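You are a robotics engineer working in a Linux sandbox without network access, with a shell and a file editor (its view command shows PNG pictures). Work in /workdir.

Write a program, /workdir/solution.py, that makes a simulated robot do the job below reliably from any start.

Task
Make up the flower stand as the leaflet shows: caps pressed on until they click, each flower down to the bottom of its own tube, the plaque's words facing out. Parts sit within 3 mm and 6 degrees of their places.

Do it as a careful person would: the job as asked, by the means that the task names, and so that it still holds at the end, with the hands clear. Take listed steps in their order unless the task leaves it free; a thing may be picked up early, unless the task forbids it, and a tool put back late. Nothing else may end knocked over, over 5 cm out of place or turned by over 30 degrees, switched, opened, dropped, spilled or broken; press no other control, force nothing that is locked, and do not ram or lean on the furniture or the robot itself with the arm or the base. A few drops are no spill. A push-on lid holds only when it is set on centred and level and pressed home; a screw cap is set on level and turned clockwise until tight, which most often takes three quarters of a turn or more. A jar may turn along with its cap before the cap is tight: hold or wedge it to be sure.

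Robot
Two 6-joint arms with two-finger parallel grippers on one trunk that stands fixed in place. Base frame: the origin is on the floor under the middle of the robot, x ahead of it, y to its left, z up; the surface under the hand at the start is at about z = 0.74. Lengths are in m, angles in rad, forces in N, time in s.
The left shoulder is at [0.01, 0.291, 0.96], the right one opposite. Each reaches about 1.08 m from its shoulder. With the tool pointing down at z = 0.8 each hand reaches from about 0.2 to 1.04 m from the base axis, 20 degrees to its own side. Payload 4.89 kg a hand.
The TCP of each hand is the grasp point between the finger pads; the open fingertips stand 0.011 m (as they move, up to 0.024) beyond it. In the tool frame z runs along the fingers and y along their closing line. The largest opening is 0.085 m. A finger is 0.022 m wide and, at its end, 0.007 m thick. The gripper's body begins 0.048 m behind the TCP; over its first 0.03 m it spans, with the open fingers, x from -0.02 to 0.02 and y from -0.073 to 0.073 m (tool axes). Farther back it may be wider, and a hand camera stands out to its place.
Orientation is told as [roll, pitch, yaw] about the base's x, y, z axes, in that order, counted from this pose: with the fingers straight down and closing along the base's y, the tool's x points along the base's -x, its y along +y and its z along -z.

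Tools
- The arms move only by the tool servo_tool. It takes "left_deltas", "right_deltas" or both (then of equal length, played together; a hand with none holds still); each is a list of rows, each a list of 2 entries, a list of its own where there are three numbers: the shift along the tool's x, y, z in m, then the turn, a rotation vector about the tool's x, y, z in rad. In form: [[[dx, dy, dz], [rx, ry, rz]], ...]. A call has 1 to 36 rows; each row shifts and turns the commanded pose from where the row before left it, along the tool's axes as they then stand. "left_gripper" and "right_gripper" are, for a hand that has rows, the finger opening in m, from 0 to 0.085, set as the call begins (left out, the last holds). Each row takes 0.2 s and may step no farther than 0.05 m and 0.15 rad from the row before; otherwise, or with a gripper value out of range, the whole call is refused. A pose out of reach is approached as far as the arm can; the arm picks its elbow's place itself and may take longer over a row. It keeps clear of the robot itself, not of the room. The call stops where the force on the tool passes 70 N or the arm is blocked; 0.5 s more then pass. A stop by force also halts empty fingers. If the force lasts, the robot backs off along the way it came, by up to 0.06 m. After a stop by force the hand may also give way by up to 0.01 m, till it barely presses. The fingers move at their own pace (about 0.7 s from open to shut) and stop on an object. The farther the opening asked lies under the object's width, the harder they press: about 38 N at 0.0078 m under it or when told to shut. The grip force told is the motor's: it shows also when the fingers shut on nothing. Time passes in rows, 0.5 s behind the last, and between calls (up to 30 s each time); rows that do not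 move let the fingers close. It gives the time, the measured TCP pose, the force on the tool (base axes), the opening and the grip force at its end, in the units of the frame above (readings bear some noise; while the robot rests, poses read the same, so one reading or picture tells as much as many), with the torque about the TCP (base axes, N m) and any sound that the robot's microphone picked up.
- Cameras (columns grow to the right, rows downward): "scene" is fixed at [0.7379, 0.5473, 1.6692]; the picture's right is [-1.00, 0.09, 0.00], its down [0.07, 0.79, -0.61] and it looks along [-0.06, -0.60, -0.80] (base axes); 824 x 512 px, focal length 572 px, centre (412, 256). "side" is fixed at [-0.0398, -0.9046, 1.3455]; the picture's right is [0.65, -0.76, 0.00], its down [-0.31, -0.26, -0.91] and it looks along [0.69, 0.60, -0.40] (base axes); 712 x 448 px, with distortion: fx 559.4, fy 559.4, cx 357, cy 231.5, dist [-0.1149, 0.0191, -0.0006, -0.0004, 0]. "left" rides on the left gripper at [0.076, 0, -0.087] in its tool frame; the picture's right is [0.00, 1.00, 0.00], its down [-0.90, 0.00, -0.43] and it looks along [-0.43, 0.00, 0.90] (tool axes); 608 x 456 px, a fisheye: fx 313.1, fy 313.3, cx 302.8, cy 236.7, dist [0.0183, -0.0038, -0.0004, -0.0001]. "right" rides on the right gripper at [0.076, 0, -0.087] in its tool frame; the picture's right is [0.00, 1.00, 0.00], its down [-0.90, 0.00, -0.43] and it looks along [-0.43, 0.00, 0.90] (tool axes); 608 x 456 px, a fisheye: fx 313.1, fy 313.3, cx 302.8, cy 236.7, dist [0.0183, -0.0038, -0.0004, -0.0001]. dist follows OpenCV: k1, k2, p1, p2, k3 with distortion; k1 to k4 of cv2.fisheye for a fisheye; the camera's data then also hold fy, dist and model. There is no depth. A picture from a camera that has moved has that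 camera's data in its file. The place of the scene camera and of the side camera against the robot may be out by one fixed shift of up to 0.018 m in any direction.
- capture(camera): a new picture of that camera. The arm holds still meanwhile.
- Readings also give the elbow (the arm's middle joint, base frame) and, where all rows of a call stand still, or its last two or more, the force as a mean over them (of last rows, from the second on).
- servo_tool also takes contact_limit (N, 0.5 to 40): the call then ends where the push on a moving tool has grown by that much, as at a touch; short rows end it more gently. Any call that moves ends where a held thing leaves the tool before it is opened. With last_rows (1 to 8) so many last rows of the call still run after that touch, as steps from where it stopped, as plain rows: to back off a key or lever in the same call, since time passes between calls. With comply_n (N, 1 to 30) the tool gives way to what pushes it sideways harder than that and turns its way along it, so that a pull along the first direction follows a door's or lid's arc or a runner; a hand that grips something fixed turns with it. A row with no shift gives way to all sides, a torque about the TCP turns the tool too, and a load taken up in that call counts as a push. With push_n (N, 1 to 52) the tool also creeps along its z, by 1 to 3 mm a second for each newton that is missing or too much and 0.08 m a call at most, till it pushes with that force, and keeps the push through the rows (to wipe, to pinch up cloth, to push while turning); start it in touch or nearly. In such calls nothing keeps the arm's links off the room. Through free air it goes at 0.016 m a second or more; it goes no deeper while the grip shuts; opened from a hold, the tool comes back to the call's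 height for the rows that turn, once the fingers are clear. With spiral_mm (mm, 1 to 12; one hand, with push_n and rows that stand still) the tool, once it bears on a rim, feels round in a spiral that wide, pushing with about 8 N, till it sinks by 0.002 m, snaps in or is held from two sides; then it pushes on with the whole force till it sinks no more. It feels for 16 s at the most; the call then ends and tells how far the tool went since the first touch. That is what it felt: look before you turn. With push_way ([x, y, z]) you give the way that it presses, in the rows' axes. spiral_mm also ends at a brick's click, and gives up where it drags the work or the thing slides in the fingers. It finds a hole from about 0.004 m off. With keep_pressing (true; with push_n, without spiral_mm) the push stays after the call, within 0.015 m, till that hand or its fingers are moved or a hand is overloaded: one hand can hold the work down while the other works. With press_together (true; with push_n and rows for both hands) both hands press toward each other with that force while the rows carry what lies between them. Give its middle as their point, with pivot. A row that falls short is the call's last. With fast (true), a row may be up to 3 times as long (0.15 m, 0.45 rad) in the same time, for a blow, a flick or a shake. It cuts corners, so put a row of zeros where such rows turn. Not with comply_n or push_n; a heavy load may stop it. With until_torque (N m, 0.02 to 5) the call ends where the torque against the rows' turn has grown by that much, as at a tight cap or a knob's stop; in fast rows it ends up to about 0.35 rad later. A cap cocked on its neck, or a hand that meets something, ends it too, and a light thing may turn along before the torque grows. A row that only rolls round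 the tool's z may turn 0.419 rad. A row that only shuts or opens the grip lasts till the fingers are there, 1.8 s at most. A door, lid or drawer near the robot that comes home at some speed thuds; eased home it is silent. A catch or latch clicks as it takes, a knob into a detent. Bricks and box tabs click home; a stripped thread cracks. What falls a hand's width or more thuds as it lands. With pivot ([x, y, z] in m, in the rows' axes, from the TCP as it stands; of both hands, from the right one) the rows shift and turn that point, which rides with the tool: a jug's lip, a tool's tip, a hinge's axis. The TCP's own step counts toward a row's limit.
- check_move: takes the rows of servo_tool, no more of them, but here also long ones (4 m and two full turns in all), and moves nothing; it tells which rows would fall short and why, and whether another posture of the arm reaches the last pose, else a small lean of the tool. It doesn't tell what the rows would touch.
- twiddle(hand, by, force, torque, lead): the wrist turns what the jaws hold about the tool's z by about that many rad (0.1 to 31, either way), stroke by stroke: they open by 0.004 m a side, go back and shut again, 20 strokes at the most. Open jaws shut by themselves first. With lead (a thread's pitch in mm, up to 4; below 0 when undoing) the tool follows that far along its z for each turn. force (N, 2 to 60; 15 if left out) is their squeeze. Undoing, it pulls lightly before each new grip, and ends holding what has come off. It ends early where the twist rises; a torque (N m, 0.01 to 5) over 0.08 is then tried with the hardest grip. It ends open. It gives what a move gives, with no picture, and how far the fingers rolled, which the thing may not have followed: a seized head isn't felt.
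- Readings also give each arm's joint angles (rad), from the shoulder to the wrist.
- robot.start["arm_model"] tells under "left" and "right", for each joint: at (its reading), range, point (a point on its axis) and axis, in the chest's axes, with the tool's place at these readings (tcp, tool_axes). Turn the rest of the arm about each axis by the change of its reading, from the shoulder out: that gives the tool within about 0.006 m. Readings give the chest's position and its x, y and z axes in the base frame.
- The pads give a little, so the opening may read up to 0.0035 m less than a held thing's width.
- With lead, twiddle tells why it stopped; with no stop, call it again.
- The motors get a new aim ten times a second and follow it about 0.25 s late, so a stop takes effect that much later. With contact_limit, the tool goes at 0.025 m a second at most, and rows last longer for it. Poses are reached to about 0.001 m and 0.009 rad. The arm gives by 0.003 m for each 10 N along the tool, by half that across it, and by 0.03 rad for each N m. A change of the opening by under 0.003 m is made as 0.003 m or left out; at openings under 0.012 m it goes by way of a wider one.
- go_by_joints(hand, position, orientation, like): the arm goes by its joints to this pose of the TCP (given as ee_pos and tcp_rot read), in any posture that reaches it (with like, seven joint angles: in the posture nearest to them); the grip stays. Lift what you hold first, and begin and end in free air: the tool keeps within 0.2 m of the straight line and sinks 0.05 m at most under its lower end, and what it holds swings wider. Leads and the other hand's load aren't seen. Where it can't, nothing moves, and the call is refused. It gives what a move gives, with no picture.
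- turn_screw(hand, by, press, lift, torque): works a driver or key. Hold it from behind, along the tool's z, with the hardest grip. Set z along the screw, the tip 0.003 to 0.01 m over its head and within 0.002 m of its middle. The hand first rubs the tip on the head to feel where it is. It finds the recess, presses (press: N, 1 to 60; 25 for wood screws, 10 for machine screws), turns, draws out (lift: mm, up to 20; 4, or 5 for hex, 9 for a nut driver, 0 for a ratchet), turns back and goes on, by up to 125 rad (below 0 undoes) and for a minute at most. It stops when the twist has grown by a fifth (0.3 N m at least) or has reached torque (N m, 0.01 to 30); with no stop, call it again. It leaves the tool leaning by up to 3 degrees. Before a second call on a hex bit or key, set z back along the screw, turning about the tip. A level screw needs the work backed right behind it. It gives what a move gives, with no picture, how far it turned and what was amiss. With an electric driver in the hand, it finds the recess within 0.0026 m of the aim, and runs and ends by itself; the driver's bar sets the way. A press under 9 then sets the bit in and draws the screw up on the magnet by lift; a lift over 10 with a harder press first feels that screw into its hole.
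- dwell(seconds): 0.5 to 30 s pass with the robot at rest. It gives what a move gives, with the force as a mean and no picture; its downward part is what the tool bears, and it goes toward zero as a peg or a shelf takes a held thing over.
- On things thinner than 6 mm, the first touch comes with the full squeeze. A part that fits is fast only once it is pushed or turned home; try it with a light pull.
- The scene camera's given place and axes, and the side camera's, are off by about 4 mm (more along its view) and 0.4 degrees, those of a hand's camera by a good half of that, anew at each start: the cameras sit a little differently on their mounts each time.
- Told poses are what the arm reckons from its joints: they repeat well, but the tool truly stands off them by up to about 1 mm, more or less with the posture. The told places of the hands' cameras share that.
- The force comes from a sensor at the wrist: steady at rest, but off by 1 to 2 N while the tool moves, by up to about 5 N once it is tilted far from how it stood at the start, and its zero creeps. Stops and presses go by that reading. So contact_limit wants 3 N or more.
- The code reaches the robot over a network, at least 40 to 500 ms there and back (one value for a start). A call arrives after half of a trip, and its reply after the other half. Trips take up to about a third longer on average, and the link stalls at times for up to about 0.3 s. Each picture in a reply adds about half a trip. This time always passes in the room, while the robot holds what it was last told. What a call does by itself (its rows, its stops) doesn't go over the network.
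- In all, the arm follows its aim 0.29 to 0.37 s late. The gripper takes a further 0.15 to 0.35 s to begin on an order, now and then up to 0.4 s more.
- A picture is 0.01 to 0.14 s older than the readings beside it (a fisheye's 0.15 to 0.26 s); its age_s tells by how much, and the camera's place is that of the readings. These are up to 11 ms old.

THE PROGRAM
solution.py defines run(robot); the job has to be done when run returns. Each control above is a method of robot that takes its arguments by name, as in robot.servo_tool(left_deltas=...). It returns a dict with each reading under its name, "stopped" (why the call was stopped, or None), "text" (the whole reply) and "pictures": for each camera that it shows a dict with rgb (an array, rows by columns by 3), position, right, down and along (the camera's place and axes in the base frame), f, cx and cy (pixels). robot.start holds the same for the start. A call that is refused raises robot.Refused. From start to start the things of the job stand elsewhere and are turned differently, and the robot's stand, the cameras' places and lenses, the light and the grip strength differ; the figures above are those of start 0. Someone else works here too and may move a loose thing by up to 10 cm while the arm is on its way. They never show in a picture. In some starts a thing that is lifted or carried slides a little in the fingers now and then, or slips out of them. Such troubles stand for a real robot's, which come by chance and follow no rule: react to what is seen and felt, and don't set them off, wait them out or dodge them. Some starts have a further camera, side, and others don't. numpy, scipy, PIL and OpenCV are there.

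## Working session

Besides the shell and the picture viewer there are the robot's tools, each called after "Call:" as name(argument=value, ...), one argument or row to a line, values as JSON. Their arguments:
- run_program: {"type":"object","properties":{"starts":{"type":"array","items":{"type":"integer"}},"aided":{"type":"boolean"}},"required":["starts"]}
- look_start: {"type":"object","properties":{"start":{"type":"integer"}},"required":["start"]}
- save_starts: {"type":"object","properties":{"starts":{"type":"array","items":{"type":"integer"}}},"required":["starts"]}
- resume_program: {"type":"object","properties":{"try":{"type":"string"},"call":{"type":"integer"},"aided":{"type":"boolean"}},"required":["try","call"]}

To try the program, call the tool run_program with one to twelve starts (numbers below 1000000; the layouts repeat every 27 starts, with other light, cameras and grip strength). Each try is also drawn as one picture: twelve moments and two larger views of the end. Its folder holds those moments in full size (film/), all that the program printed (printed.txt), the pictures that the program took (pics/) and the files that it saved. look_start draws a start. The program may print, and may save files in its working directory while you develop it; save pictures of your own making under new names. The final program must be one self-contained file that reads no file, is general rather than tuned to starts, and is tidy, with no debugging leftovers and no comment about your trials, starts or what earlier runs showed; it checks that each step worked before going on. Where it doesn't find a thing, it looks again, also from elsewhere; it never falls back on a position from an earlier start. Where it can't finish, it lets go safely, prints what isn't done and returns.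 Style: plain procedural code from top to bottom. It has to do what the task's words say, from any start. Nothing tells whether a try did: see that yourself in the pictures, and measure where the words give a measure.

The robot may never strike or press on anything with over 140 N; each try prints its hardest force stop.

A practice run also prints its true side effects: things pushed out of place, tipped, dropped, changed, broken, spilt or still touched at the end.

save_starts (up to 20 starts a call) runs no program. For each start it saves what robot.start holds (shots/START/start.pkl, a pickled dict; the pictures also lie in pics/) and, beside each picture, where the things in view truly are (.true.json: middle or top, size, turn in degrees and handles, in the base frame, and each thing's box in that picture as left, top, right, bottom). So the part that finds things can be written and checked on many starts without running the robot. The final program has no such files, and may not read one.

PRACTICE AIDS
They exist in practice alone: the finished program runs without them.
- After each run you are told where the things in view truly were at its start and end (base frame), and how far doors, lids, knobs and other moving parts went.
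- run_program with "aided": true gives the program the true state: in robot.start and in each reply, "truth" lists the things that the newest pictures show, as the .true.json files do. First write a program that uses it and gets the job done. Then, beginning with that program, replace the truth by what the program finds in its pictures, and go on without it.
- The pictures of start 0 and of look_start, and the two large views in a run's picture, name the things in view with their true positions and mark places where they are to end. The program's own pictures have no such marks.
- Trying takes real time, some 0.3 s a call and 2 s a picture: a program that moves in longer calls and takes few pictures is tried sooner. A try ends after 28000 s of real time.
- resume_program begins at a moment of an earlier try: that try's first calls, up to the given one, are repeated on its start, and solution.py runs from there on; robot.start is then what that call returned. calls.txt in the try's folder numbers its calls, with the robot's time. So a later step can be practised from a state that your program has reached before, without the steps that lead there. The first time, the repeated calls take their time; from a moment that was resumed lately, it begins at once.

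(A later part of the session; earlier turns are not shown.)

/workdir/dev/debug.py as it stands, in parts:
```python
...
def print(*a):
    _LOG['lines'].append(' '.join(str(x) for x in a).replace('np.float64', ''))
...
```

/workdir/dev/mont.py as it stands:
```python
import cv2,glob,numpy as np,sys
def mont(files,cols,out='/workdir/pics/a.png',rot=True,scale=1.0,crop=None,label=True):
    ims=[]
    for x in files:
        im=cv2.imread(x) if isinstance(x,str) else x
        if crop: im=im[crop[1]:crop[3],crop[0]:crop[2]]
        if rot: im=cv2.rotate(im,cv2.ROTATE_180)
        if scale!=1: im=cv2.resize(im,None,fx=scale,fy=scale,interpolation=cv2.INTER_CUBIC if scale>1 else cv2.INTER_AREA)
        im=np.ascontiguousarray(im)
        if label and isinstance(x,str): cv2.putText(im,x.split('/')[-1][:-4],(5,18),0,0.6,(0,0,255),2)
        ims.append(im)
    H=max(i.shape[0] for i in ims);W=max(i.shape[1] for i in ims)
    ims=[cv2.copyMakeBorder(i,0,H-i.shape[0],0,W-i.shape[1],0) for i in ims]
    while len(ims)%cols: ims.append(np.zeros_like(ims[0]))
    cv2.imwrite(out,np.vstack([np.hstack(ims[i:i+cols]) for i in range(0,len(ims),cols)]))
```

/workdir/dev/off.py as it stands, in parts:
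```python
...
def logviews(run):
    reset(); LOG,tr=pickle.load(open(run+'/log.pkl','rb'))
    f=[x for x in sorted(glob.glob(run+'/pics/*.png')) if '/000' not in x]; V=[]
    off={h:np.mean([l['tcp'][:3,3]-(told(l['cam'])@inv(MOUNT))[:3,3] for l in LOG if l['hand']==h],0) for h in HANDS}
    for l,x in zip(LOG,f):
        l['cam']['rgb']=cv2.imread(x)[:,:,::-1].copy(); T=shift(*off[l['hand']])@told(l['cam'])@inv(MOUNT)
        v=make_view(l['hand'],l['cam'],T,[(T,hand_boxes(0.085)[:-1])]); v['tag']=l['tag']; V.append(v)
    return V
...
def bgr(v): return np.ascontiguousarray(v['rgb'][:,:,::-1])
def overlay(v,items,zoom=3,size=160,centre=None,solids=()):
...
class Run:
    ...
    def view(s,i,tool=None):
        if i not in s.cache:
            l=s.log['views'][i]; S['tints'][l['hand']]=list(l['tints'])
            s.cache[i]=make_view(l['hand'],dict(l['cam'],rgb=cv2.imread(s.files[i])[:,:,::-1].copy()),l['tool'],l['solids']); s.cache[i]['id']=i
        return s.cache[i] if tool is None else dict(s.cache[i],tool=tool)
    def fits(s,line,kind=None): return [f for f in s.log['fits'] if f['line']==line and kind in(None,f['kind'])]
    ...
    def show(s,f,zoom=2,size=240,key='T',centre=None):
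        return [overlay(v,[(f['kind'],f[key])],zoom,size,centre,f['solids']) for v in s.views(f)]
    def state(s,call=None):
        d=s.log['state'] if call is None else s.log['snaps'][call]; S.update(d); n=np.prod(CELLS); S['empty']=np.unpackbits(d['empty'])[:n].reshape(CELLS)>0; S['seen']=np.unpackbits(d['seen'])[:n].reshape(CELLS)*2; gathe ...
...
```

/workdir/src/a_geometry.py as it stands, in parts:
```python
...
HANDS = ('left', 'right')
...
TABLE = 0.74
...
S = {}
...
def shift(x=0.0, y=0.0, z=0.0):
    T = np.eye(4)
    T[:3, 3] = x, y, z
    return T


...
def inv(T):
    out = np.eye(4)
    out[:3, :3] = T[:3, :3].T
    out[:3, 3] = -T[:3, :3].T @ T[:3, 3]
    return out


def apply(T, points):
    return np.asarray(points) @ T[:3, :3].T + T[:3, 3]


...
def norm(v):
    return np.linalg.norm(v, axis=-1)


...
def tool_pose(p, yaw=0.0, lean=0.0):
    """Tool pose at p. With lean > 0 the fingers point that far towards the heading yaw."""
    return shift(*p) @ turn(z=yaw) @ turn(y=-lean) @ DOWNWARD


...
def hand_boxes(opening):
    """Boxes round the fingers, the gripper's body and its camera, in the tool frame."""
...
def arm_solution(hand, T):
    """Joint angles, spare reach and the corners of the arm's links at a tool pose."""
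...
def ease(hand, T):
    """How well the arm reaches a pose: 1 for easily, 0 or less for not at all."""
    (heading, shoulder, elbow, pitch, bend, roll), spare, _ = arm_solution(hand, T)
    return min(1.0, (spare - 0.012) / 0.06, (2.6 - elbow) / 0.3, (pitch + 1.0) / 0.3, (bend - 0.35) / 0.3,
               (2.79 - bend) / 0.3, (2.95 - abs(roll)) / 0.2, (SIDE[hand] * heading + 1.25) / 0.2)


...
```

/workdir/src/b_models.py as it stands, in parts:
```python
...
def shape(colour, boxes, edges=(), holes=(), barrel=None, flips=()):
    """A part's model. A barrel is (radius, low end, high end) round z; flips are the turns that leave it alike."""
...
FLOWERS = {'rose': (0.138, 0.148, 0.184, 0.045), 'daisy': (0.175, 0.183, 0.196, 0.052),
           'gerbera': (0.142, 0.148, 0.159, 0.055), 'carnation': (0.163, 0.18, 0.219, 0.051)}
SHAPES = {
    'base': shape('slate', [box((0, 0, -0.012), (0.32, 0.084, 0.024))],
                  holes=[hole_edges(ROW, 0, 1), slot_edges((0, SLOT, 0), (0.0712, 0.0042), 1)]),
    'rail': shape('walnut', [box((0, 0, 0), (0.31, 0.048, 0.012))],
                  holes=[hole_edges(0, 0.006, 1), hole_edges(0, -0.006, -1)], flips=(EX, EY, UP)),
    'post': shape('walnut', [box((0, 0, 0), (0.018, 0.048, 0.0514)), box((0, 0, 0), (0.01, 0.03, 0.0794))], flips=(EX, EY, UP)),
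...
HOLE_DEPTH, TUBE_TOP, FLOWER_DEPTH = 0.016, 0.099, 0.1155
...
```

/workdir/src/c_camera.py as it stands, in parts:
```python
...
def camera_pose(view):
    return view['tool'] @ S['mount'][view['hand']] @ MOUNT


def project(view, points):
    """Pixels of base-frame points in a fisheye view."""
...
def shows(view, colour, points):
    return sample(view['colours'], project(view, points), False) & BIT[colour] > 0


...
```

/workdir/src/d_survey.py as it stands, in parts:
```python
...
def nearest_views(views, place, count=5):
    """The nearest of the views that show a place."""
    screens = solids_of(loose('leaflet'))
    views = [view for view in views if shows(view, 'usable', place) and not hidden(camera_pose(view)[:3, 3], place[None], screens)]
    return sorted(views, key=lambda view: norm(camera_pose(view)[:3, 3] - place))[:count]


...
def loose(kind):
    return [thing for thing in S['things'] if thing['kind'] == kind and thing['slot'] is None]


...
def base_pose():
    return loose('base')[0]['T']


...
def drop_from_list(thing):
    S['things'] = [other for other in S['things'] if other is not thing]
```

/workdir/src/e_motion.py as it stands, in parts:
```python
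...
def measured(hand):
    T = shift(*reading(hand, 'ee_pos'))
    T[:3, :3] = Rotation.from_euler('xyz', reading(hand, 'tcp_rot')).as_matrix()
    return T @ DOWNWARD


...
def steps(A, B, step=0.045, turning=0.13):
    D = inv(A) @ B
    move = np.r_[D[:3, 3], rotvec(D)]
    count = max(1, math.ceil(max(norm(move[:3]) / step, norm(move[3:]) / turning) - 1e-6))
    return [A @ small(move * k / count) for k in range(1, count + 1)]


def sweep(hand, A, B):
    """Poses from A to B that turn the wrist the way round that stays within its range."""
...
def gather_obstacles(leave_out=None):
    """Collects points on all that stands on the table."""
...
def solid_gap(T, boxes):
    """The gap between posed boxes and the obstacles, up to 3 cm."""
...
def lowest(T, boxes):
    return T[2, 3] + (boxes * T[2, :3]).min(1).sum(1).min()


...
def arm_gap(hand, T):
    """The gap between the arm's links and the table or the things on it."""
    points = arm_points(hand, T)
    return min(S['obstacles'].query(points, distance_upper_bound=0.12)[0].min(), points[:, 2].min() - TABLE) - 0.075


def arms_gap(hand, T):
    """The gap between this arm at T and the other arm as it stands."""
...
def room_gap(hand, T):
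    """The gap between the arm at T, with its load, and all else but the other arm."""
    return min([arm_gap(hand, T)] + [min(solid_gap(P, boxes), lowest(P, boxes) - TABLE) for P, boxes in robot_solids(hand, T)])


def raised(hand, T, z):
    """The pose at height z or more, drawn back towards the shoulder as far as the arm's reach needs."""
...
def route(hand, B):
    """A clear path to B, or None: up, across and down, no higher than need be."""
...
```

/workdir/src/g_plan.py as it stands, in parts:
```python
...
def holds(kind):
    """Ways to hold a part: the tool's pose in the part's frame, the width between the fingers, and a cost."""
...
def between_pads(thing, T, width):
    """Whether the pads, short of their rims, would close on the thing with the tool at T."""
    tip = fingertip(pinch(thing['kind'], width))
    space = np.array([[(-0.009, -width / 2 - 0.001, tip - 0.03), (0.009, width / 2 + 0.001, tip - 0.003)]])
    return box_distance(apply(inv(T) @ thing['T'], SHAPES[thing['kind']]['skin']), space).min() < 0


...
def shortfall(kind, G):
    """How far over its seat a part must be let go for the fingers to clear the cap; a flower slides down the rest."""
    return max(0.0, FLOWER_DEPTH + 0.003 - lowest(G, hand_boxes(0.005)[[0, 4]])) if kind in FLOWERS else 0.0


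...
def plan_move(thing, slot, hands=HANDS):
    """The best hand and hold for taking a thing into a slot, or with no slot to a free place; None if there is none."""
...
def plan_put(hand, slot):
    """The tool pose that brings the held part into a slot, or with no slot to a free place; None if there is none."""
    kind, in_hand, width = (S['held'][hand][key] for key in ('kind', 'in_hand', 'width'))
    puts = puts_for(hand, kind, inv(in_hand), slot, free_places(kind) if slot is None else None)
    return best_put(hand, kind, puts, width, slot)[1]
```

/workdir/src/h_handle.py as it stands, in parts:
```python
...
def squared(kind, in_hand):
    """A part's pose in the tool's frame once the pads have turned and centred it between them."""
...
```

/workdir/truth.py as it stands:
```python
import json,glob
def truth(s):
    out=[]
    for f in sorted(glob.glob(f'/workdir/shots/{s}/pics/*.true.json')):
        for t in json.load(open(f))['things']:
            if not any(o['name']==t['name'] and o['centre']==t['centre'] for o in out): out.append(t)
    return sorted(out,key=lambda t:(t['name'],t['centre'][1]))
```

```bash
cd /workdir && cat > /tmp/a.py <<'E'
exec(open('/workdir/dev/off.py').read())
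for run in sorted(glob.glob('/workdir/runs/03[56]_*/log.pkl')):
    R=Run(run.split('/')[-2]); L=R.log['lines']
    for i,l in enumerate(L):
        if l.startswith('  grip') and any(k in ' '.join(L[i-3:i]) for k in FLOWERS):
            seq=[(m['opts'].get('left_gripper',m['opts'].get('right_gripper')),m['r'][h+'_gripper_width'],m['r'][h+'_gripper_force']) for m in R.log['moves'] if m['line']==i for h in HANDS if m['rows'][h]]
            k=[k for k in FLOWERS if k in ' '.join(L[i-3:i])][0]
            print(R.run[-10:],k[:4],' '.join('%s>%.1f/%.0f'%('-' if a is None else round(a*1e3,1),b*1e3,c) for a,b,c in seq[-5:]),'FAIL' if 'TROUBLE' in L[i+1] else '')
E
python3 /tmp/a.py
```

```text
035_start3 gerb ->18.8/0 12.0>12.0/0 8.0>8.0/0 4.7>4.8/3 ->4.8/3 
035_start3 rose ->28.8/0 12.0>12.0/0 8.0>8.0/0 4.7>6.0/4 ->6.0/4 
035_start3 dais ->28.8/0 12.0>12.0/0 8.0>8.0/0 4.7>5.2/4 ->4.8/4 
035_start3 carn ->28.8/0 12.0>12.0/0 8.0>8.0/0 4.7>4.8/4 ->4.8/4 
035_start4 gerb ->28.7/0 12.0>11.9/0 8.0>8.0/0 4.7>4.9/5 ->4.9/5 
035_start4 rose ->28.7/0 12.0>11.9/0 8.0>8.0/0 4.7>4.9/5 ->4.9/5 
035_start4 rose ->28.7/0 12.0>11.9/0 8.0>8.0/0 4.7>4.9/6 ->4.9/5 
035_start4 dais ->28.7/0 12.0>11.9/0 8.0>8.0/0 4.7>4.9/5 ->4.9/5 
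035_start4 dais ->28.7/0 12.0>11.9/0 8.0>8.0/0 4.7>4.9/5 ->4.9/5 
035_start4 carn ->28.7/0 12.0>11.9/0 8.0>8.0/0 4.7>4.9/4 ->4.9/4 
035_start6 gerb ->28.7/0 12.0>12.1/0 8.0>8.0/0 4.7>4.8/4 ->4.8/4 
035_start6 rose ->28.7/0 12.0>12.1/0 8.0>8.0/0 4.7>4.8/7 ->4.8/7 
035_start6 dais ->28.7/0 12.0>12.1/0 8.0>8.0/0 4.7>4.8/4 ->4.8/5 
035_start6 carn ->28.7/0 12.0>12.1/0 8.0>8.0/0 4.7>4.8/7 ->4.4/6 
035_start7 gerb ->28.9/0 12.0>12.0/0 8.0>8.1/0 4.7>4.8/4 ->4.8/3 
035_start7 rose ->28.9/0 12.0>12.0/0 8.0>8.1/0 4.7>4.8/4 ->4.8/4 
035_start7 dais ->28.9/0 12.0>12.0/0 8.0>8.1/0 4.7>4.8/4 ->4.8/4 
035_start7 carn ->28.9/0 12.0>12.0/0 8.0>8.1/0 4.7>5.2/4 ->4.8/3 
036_start0 carn ->28.8/0 12.0>12.1/0 8.0>8.1/0 4.7>4.7/4 ->4.3/4 
036_start0 rose ->28.8/0 12.0>12.1/0 8.0>8.1/0 4.7>7.7/22 ->7.1/22 FAIL
036_start0 rose ->28.8/0 12.0>12.1/0 8.0>8.1/0 4.7>7.7/8 ->7.1/8 FAIL
036_start0 rose ->28.8/0 12.0>12.1/0 8.0>8.1/0 4.7>5.9/30 ->5.6/30 
036_start0 dais ->28.8/0 12.0>12.1/0 8.0>8.1/0 4.7>5.3/0 ->5.3/0 FAIL
036_start0 dais ->28.8/0 12.0>12.1/0 8.0>8.1/0 4.7>4.7/6 ->4.7/6 
036_start0 carn ->28.8/0 12.0>12.1/0 8.0>8.1/0 4.7>4.7/6 ->4.7/6 
36_start13 gerb ->28.8/0 12.0>12.0/0 8.0>8.0/0 4.7>5.3/5 ->4.7/4 
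36_start13 dais ->28.8/0 12.0>12.0/0 8.0>8.0/0 4.7>4.7/6 ->4.7/6 
36_start13 dais ->28.8/0 12.0>12.0/0 8.0>8.0/0 4.7>4.7/6 ->4.7/6 
36_start13 carn ->28.8/0 12.0>12.0/0 8.0>8.0/0 4.7>4.7/5 ->4.7/5 
36_start17 gerb ->28.8/0 12.0>12.0/0 8.0>8.0/0 4.7>5.6/0 ->5.6/0 FAIL
36_start17 gerb ->28.8/0 12.0>12.0/0 8.0>8.0/0 4.7>4.8/7 ->4.3/6 
36_start17 gerb ->28.8/0 12.0>12.0/0 8.0>8.0/0 4.7>4.8/6 ->4.8/6 
36_start17 rose ->28.8/0 12.0>12.0/0 8.0>8.0/0 4.7>5.6/0 ->5.6/0 FAIL
36_start17 rose ->28.8/0 12.0>12.0/0 8.0>8.0/0 4.7>4.8/7 ->4.8/7 
36_start17 dais ->28.8/0 12.0>12.0/0 8.0>8.0/0 4.7>4.8/7 ->4.3/6 
36_start17 carn ->28.8/0 12.0>12.0/0 8.0>8.0/0 4.7>4.8/7 ->4.8/6 
36_start25 carn ->28.8/0 12.0>12.0/0 8.0>8.0/0 4.7>4.8/4 ->4.8/3 
36_start25 gerb ->18.9/0 12.0>12.0/0 8.0>8.0/0 4.7>5.3/4 ->4.8/4 
36_start25 rose ->28.8/0 12.0>12.0/0 8.0>8.0/0 4.7>4.8/4 ->4.8/4 
36_start25 dais ->28.8/0 12.0>12.0/0 8.0>8.0/0 4.7>4.8/5 ->4.8/5 
36_start25 carn ->28.8/0 12.0>12.0/0 8.0>8.0/0 4.7>5.3/0 ->5.3/0 FAIL
36_start25 carn ->28.8/0 12.0>12.0/0 8.0>8.0/0 4.7>4.8/4 ->4.8/4 
036_start5 carn ->28.8/0 12.0>12.0/0 8.0>7.9/0 4.7>4.8/6 ->4.8/6 
036_start5 gerb ->28.8/0 12.0>12.0/0 8.0>7.9/0 4.7>4.8/5 ->4.8/5 
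036_start5 rose ->28.8/0 12.0>12.0/0 8.0>7.9/0 4.7>4.8/6 ->4.8/7 
036_start5 dais ->28.8/0 12.0>12.0/0 8.0>7.9/0 4.7>4.8/4 ->4.8/4 
036_start5 carn ->28.8/0 12.0>12.0/0 8.0>7.9/0 4.7>4.8/6 ->4.8/5 
036_start9 gerb ->28.8/0 12.0>12.1/0 8.0>8.1/0 4.7>5.3/4 ->4.7/4 
036_start9 rose ->28.8/0 12.0>12.1/0 8.0>8.1/0 4.7>5.3/4 ->4.7/4 
036_start9 dais ->28.8/0 12.0>12.1/0 8.0>8.1/0 4.7>4.7/5 ->4.7/5 
036_start9 carn ->28.8/0 12.0>12.1/0 8.0>8.1/0 4.7>4.7/4 ->4.7/4 
```

```bash
cd /workdir && cat > /tmp/b.py <<'E'
exec(open('/workdir/dev/off.py').read())
R=Run('036_start0')
f=R.fits(207,'rose')[0]; c=apply(f['T'],(0,0,.135))
ims=R.show(f,4,120,centre=c)
f=R.fits(227,'rose')[0]; ims+=R.show(f,4,120,centre=apply(f['T'],(0,0,.135)))
R.state(508); g=loose('gerbera')[0]; print(g['T'], loose('leaflet')[0]['T'], base_pose())
V=[R.view(i) for i,v in enumerate(R.log['views']) if v['line']==187 or v['line']==186]
for v in nearest_views(V,g['T'][:3,3],3): ims.append(overlay(v,[('gerbera',g['T'])],1.5,320,centre=apply(g['T'],(0,0,.08))))
mont(ims,4)
E
python3 /tmp/b.py
```

```text
[[-0.01 -1.   -0.04  0.92]
 [ 0.13 -0.04  0.99 -0.24]
 [-0.99 -0.    0.13  0.75]
 [ 0.    0.    0.    1.  ]] [[-0.03  0.87  0.5   1.  ]
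 [-1.   -0.03 -0.01 -0.15]
 [ 0.   -0.5   0.87  0.89]
 [ 0.    0.    0.    1.  ]] [[ 0.01  1.    0.    0.73]
 [-1.    0.01 -0.   -0.15]
 [-0.   -0.    1.    0.76]
 [ 0.    0.    0.    1.  ]]
```

View /workdir/pics/a.png

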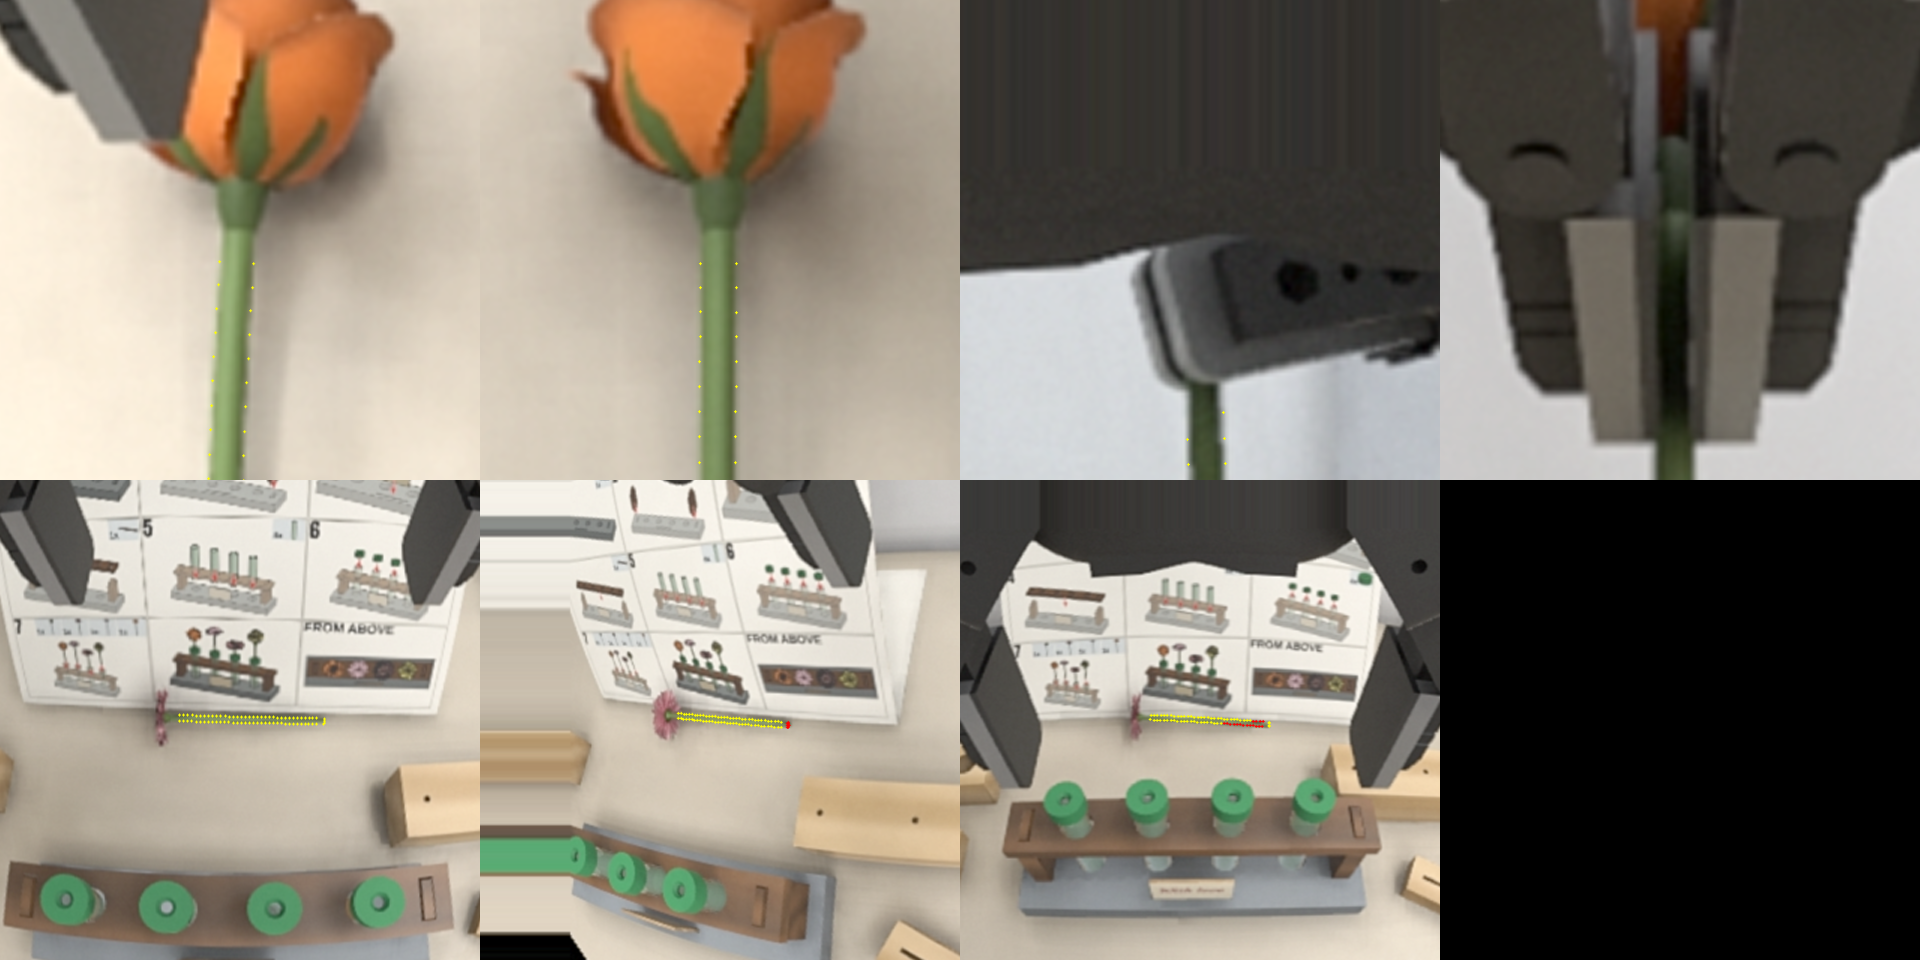

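```bash
cd /workdir && cat > /tmp/b.py <<'E'
exec(open('/workdir/dev/off.py').read())
R=Run('036_start13'); R.state(521)
th=loose('rose')[0]; p=plan_move(th,13); print(p['hand'],p['cost'],p['pick'],[S['aim'][h][:3,3] for h in HANDS])
S['aim']['right']=tool_pose((0.36,-0.5,1.07))
for z in (0,.07,.1):
    T=shift(z=z)@p['pick']; print(z,ease('left',T),room_gap('left',T),arms_gap('left',T),arm_solution('left',T)[0], route('left',T) is not None)
print(plan_move(th,13,['right']))
print(plan_move(th,None,['right']))
for run,call in (('036_start5',None),('036_start25',None)):
    R=Run(run); L=R.log['lines']
    for i,l in enumerate(L):
        if 'TROUBLE no' in l: print(run,i,[x[:60] for x in L[i-4:i+1] if 'base' not in x])
E
python3 /tmp/b.py
```

```text
left 1.9685400721027102 [[ 0.67  0.69  0.28  0.44]
 [ 0.63 -0.73  0.27 -0.29]
 [ 0.39 -0.   -0.92  0.77]
 [ 0.    0.    0.    1.  ]] [array([0.44, 0.16, 1.07]), array([ 0.44, -0.16,  1.07])]
0 1.0 0.017384547677041118 0.03495194514384517 [-1.03  1.05  0.96  1.92  1.18  1.34] True
0.07 1.0 0.03 0.008253684117607296 [-1.03  0.98  0.92  1.8   1.18  1.34] True
0.1 1.0 0.03 0.0021652053079368044 [-1.03  0.95  0.89  1.75  1.18  1.34] True
{'cost': np.float64(2.359196574228084), 'hand': 'right', 'pick': array([[ 0.83,  0.55, -0.08,  0.44],
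       [ 0.49, -0.67,  0.55, -0.3 ],
       [ 0.25, -0.5 , -0.83,  0.77],
       [ 0.  ,  0.  ,  0.  ,  1.  ]]), 'width': 0.005, 'opening': np.float64(0.029)}
{'cost': np.float64(0.15112021428120845), 'hand': 'right', 'pick': array([[-0.77, -0.64, -0.07,  0.46],
       [-0.63,  0.72,  0.28, -0.28],
       [-0.13,  0.26, -0.96,  0.77],
       [ 0.  ,  0.  ,  0.  ,  1.  ]]), 'width': 0.005, 'opening': np.float64(0.029)}
036_start5 176 ['  look carnation 0.77 [1.4 4.8]', '  plan right 0.94 [ 0.962 -0.149  0.793] 45 0.029', '  grip 4.8 5.7', '  put down [ 0.447 -0.013  0.778] 8', 'TROUBLE no way to take hold of the gerbera']
036_start5 180 ['TROUBLE no way to take hold of the gerbera', '  missing []', 'FILL 12 gerbera call 498 t 1198', '  look gerbera 0.95 [0.8 9.8]', 'TROUBLE no way to take hold of the gerbera']
036_start5 187 ['  look gerbera 0.95 [ 2.2 23.7]', '  plan right 3.1 [ 0.856 -0.097  0.771] 31 0.029', '  grip 4.8 5.0', '  put 50 37', 'TROUBLE no clear way for the right hand']
036_start5 189 ['  grip 4.8 5.0', '  put 50 37', 'TROUBLE no clear way for the right hand', '  put down [0.382 0.162 0.775] 30', 'TROUBLE no clear way for the right hand']
036_start25 209 ['  look rose 0.88 [ 3.4 18.4]', '  plan right 4.04 [ 0.911 -0.288  0.768] 8 0.029', '  grip 4.8 4.0', '  put 75 51', 'TROUBLE no clear way for the right hand']
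```

```bash
cd /workdir && cat > /tmp/c.py <<'E'
exec(open('/workdir/dev/off.py').read())
R=Run('036_start0'); R.state(508); thing=loose('gerbera')[0]; kind='gerbera'
print(thing['T'][:3,3]*1e3, apply(thing['T'],(0,0,.14))*1e3, apply(loose('leaflet')[0]['T'],(0,0,-.157))*1e3)
gather_obstacles(thing)
alike=np.array(SHAPES[kind]['alike']); out=[]
for G,width,cost in holds(kind):
    tips=hand_boxes(width)[[0,4]]
    for T in thing['T']@alike@G:
        if T[2,2]>-0.3: continue
        T=shift(z=max(0,TABLE+.0015-lowest(T,tips)))@T
        if not between_pads(thing,T,width): continue
        for h in HANDS:
            if ease(h,T)>0.05:
                for w in (.019,.014):
                    b=hand_boxes(w); g=[solid_gap(T,b[k:k+1]) for k in range(len(b))] if solid_gap(T,b)>-0.006 else [-1]
                    out.append((min(g),w,h,arm_gap(h,T),np.argmin(g),T[:3,3],T[:3,2],ease(h,shift(z=.05)@T)))
out.sort(key=lambda x:-x[0])
for o in out[:14]: print('%.1f'%(o[0]*1e3),o[1:3],'%.3f'%o[3],o[4],(o[5]*1e3).round(),o[6],round(o[7],2))
E
python3 /tmp/c.py
```

```text
[ 915.61 -241.7   747.41] [ 909.8  -103.05  765.92] [ 924.11 -150.17  749.97]
4.8 (0.019, 'right') -0.039 0 [ 900. -139.  773.] [ 0.67  0.38 -0.64] 1.0
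4.8 (0.019, 'right') -0.039 4 [ 900. -139.  773.] [ 0.67  0.38 -0.64] 1.0
4.8 (0.019, 'left') -0.035 0 [ 900. -141.  772.] [ 0.69 -0.14 -0.71] 0.53
4.8 (0.019, 'right') -0.042 0 [ 900. -141.  772.] [ 0.69 -0.14 -0.71] 1.0
4.8 (0.019, 'left') -0.035 4 [ 900. -141.  772.] [ 0.69 -0.14 -0.71] 0.53
4.8 (0.019, 'right') -0.042 4 [ 900. -141.  772.] [ 0.69 -0.14 -0.71] 1.0
4.8 (0.014, 'right') -0.039 0 [ 900. -139.  773.] [ 0.67  0.38 -0.64] 1.0
4.8 (0.014, 'right') -0.039 4 [ 900. -139.  773.] [ 0.67  0.38 -0.64] 1.0
4.8 (0.019, 'right') -0.050 0 [ 901. -143.  771.] [ 0.59  0.6  -0.54] 1.0
4.7 (0.014, 'left') -0.035 0 [ 900. -141.  772.] [ 0.69 -0.14 -0.71] 0.53
4.7 (0.014, 'right') -0.042 0 [ 900. -141.  772.] [ 0.69 -0.14 -0.71] 1.0
4.7 (0.014, 'left') -0.035 4 [ 900. -141.  772.] [ 0.69 -0.14 -0.71] 0.53
4.7 (0.014, 'right') -0.042 4 [ 900. -141.  772.] [ 0.69 -0.14 -0.71] 1.0
4.7 (0.019, 'left') -0.037 0 [ 900. -131.  773.] [ 0.65 -0.31 -0.69] 0.86
```

```bash
cd /workdir && cat > /tmp/b.py <<'E'
exec(open('/workdir/dev/off.py').read())
def recon(run,line,kind,slot):
    R=Run(run); L=R.log['lines']
    fill=[l for l in L[:line] if l.startswith('FILL')][-1]; R.state(int(fill.split()[4]))
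    gl=max(i for i in range(line) if L[i].startswith('  grip'))
    ms=[m for m in R.log['moves'] if m['line']==gl]; S['reading']=ms[-1]['r']; hand=[h for h in HANDS if ms[-1]['rows'][h]][0]
    T=[f for f in R.log['fits'] if f['kind']==kind and f['line']<gl][-1]['T']
    ih=squared(kind,inv(measured(hand))@T); S['held'][hand]=dict(kind=kind,in_hand=ih,as_taken=ih,width=.005)
    drop_from_list(loose(kind)[0]); gather_obstacles()
    m=[m for m in R.log['moves'] if m['line']==gl+1][0]; S['reading']=m['r']; S['aim']=dict(m['aim'])
    return hand,ih
if __name__=='__main__':
  for a in (('036_start5',187,'gerbera',12),('036_start25',209,'rose',13)):
    hand,ih=recon(*a); put=plan_put(hand,a[3]); B=shift(z=FLOWER_DEPTH+.022-shortfall(a[2],inv(ih)))@put; A=S['aim'][hand]
    for T in (A,B): print(T[:3,3],T[:3,2],ease(hand,T),room_gap(hand,T),arms_gap(hand,T),arm_solution(hand,T)[0])
    print(route(hand,B) is None)
    for z in (.95,1.05,1.15):
        P=sweep(hand,raised(hand,A,z),raised(hand,B,z))
        print(z,'ease',np.array([ease(hand,T) for T in P])[::2],'gap',min(room_gap(hand,T) for T in P),min(arms_gap(hand,T) for T in P))
        for X in (A,B): print('   ',[round(1e3*room_gap(hand,T)) for T in steps(X,raised(hand,X,z),.02)])
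E
python3 /tmp/b.py
```

```text
[ 0.86 -0.1   0.82] [-0.32  0.4  -0.86] -0.0007865254357658618 0.020212173264550853 0.403809238527857 [0.1  1.28 0.34 1.31 2.02 1.43]
[ 0.77 -0.11  1.  ] [ 0.77 -0.03 -0.64] 1.0 0.021674575406952945 0.31752706229203964 [0.33 0.56 1.69 3.09 1.3  0.24]
True
0.95 ease [0.49 1.   1.   1.   1.   1.   1.   1.   1.   1.  ] gap 0.01541891806156536 0.3175270622920935
    [12, 4, 11, 10, 15, 30, 30]
    [22]
1.05 ease [0.36 0.92 1.   1.   1.   1.   1.   1.   1.  ] gap 0.03 0.31310018959433916
    [12, 3, 13, 9, 18, 30, 30, 30, 30, 30, 30, 30]
    [30, 30, 30]
1.15 ease [0.36 0.78 1.   1.   1.   1.   1.   1.   1.   1.  ] gap 0.03 0.30976646706723476
    [11, 1, 11, 4, 12, 28, 30, 30, 30, 30, 30, 30, 30, 30, 30, 30, 30, 30]
    [30, 30, 30, 30, 30, 30, 30, 30]
[ 0.91 -0.29  0.82] [-0.1  -0.1  -0.99] 0.3299218639438922 0.008987286946226915 0.4091245543595271 [ 0.03  1.17  0.56  1.63  1.47 -0.78]
[0.71 0.13 0.97] [ 0.85  0.46 -0.26] 1.0 0.02096791538526066 0.2725381125851615 [0.56 0.87 1.56 3.74 1.51 0.02]
True
0.95 ease [0.47 1.   1.   1.   1.   1.   1.   1.   1.   1.   1.   1.   1.  ] gap 0.0003327965415954059 0.2725381125852433
    [8, 1, 1, 0, 8, 16, 25]
    [21]
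1.05 ease [0.46 1.   1.   1.   1.   1.   1.   1.   1.   1.   1.   1.   1.  ] gap 0.03 0.2688876925208916
    [7, 1, 1, 4, 12, 21, 30, 30, 30, 30, 30, 30, 30]
    [30, 30, 30, 30]
1.15 ease [0.35 0.84 1.   1.   1.   1.   1.   1.   1.   1.   1.   1.  ] gap 0.03 0.26512320317513516
    [6, 1, 0, 8, 18, 29, 30, 30, 30, 30, 30, 30, 30, 30, 30, 30, 30, 30]
    [30, 30, 30, 30, 30, 30, 30, 30, 30]
```

```bash
cd /workdir && cat > /tmp/b.py <<'E'
exec(open('/workdir/dev/off.py').read())
ims=[]
for run in ('007_start11','010_start14','010_start24'):
    s=int(run.split('start')[1]); V=logviews('runs/'+run)
    c=[t for t in truth(s) if 'carnation' in t['name']][0]; print(s,c,[ (t['name'],t['centre']) for t in truth(s) if 'base' in t['name'] or 'daisy' in t['name']])
    p=np.array(c['centre'])
    vs=sorted([v for v in V if shows(v,'usable',p)],key=lambda v:norm(camera_pose(v)[:3,3]-p))[:2]
    for v in vs: ims.append(cv2.resize(cv2.getRectSubPix(bgr(v),(300,300),tuple(map(float,project(v,p)))),(480,480),interpolation=cv2.INTER_CUBIC))
    f=glob.glob('shots/%d/pics/*side.png'%s)+glob.glob('shots/%d/pics/*scene.png'%s)
    im=cv2.imread(f[0]); ims.append(cv2.resize(im,(int(480*im.shape[1]/im.shape[0]),480)))
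cv2.imwrite('pics/a.png',np.vstack([np.hstack([ims[3*k],ims[3*k+1],cv2.resize(ims[3*k+2],(768,480))]) for k in range(3)]))
E
python3 /tmp/b.py
```

```text
11 {'name': 'short carnation', 'centre': [1.106, -0.082, 0.755], 'size': [0.051, 0.051, 0.219], 'yaw': 139.0, 'tilt': 84, 'foot_top_z': [0.708, 0.801]} [('short daisy', [0.946, -0.317, 0.836]), ('slate stand base', [0.743, 0.016, 0.752])]
14 {'name': 'short carnation', 'centre': [1.08, -0.227, 0.834], 'size': [0.051, 0.051, 0.219], 'yaw': -53.0, 'tilt': 142, 'foot_top_z': [0.726, 0.941]} [('short daisy', [0.688, -0.631, 0.754]), ('slate stand base', [0.7, -0.098, 0.752])]
24 {'name': 'short carnation', 'centre': [1.044, -0.172, 0.756], 'size': [0.051, 0.051, 0.219], 'yaw': -131.0, 'tilt': 83, 'foot_top_z': [0.711, 0.802]} [('short daisy', [0.672, -0.399, 0.754]), ('slate stand base', [0.713, 0.037, 0.752])]
```

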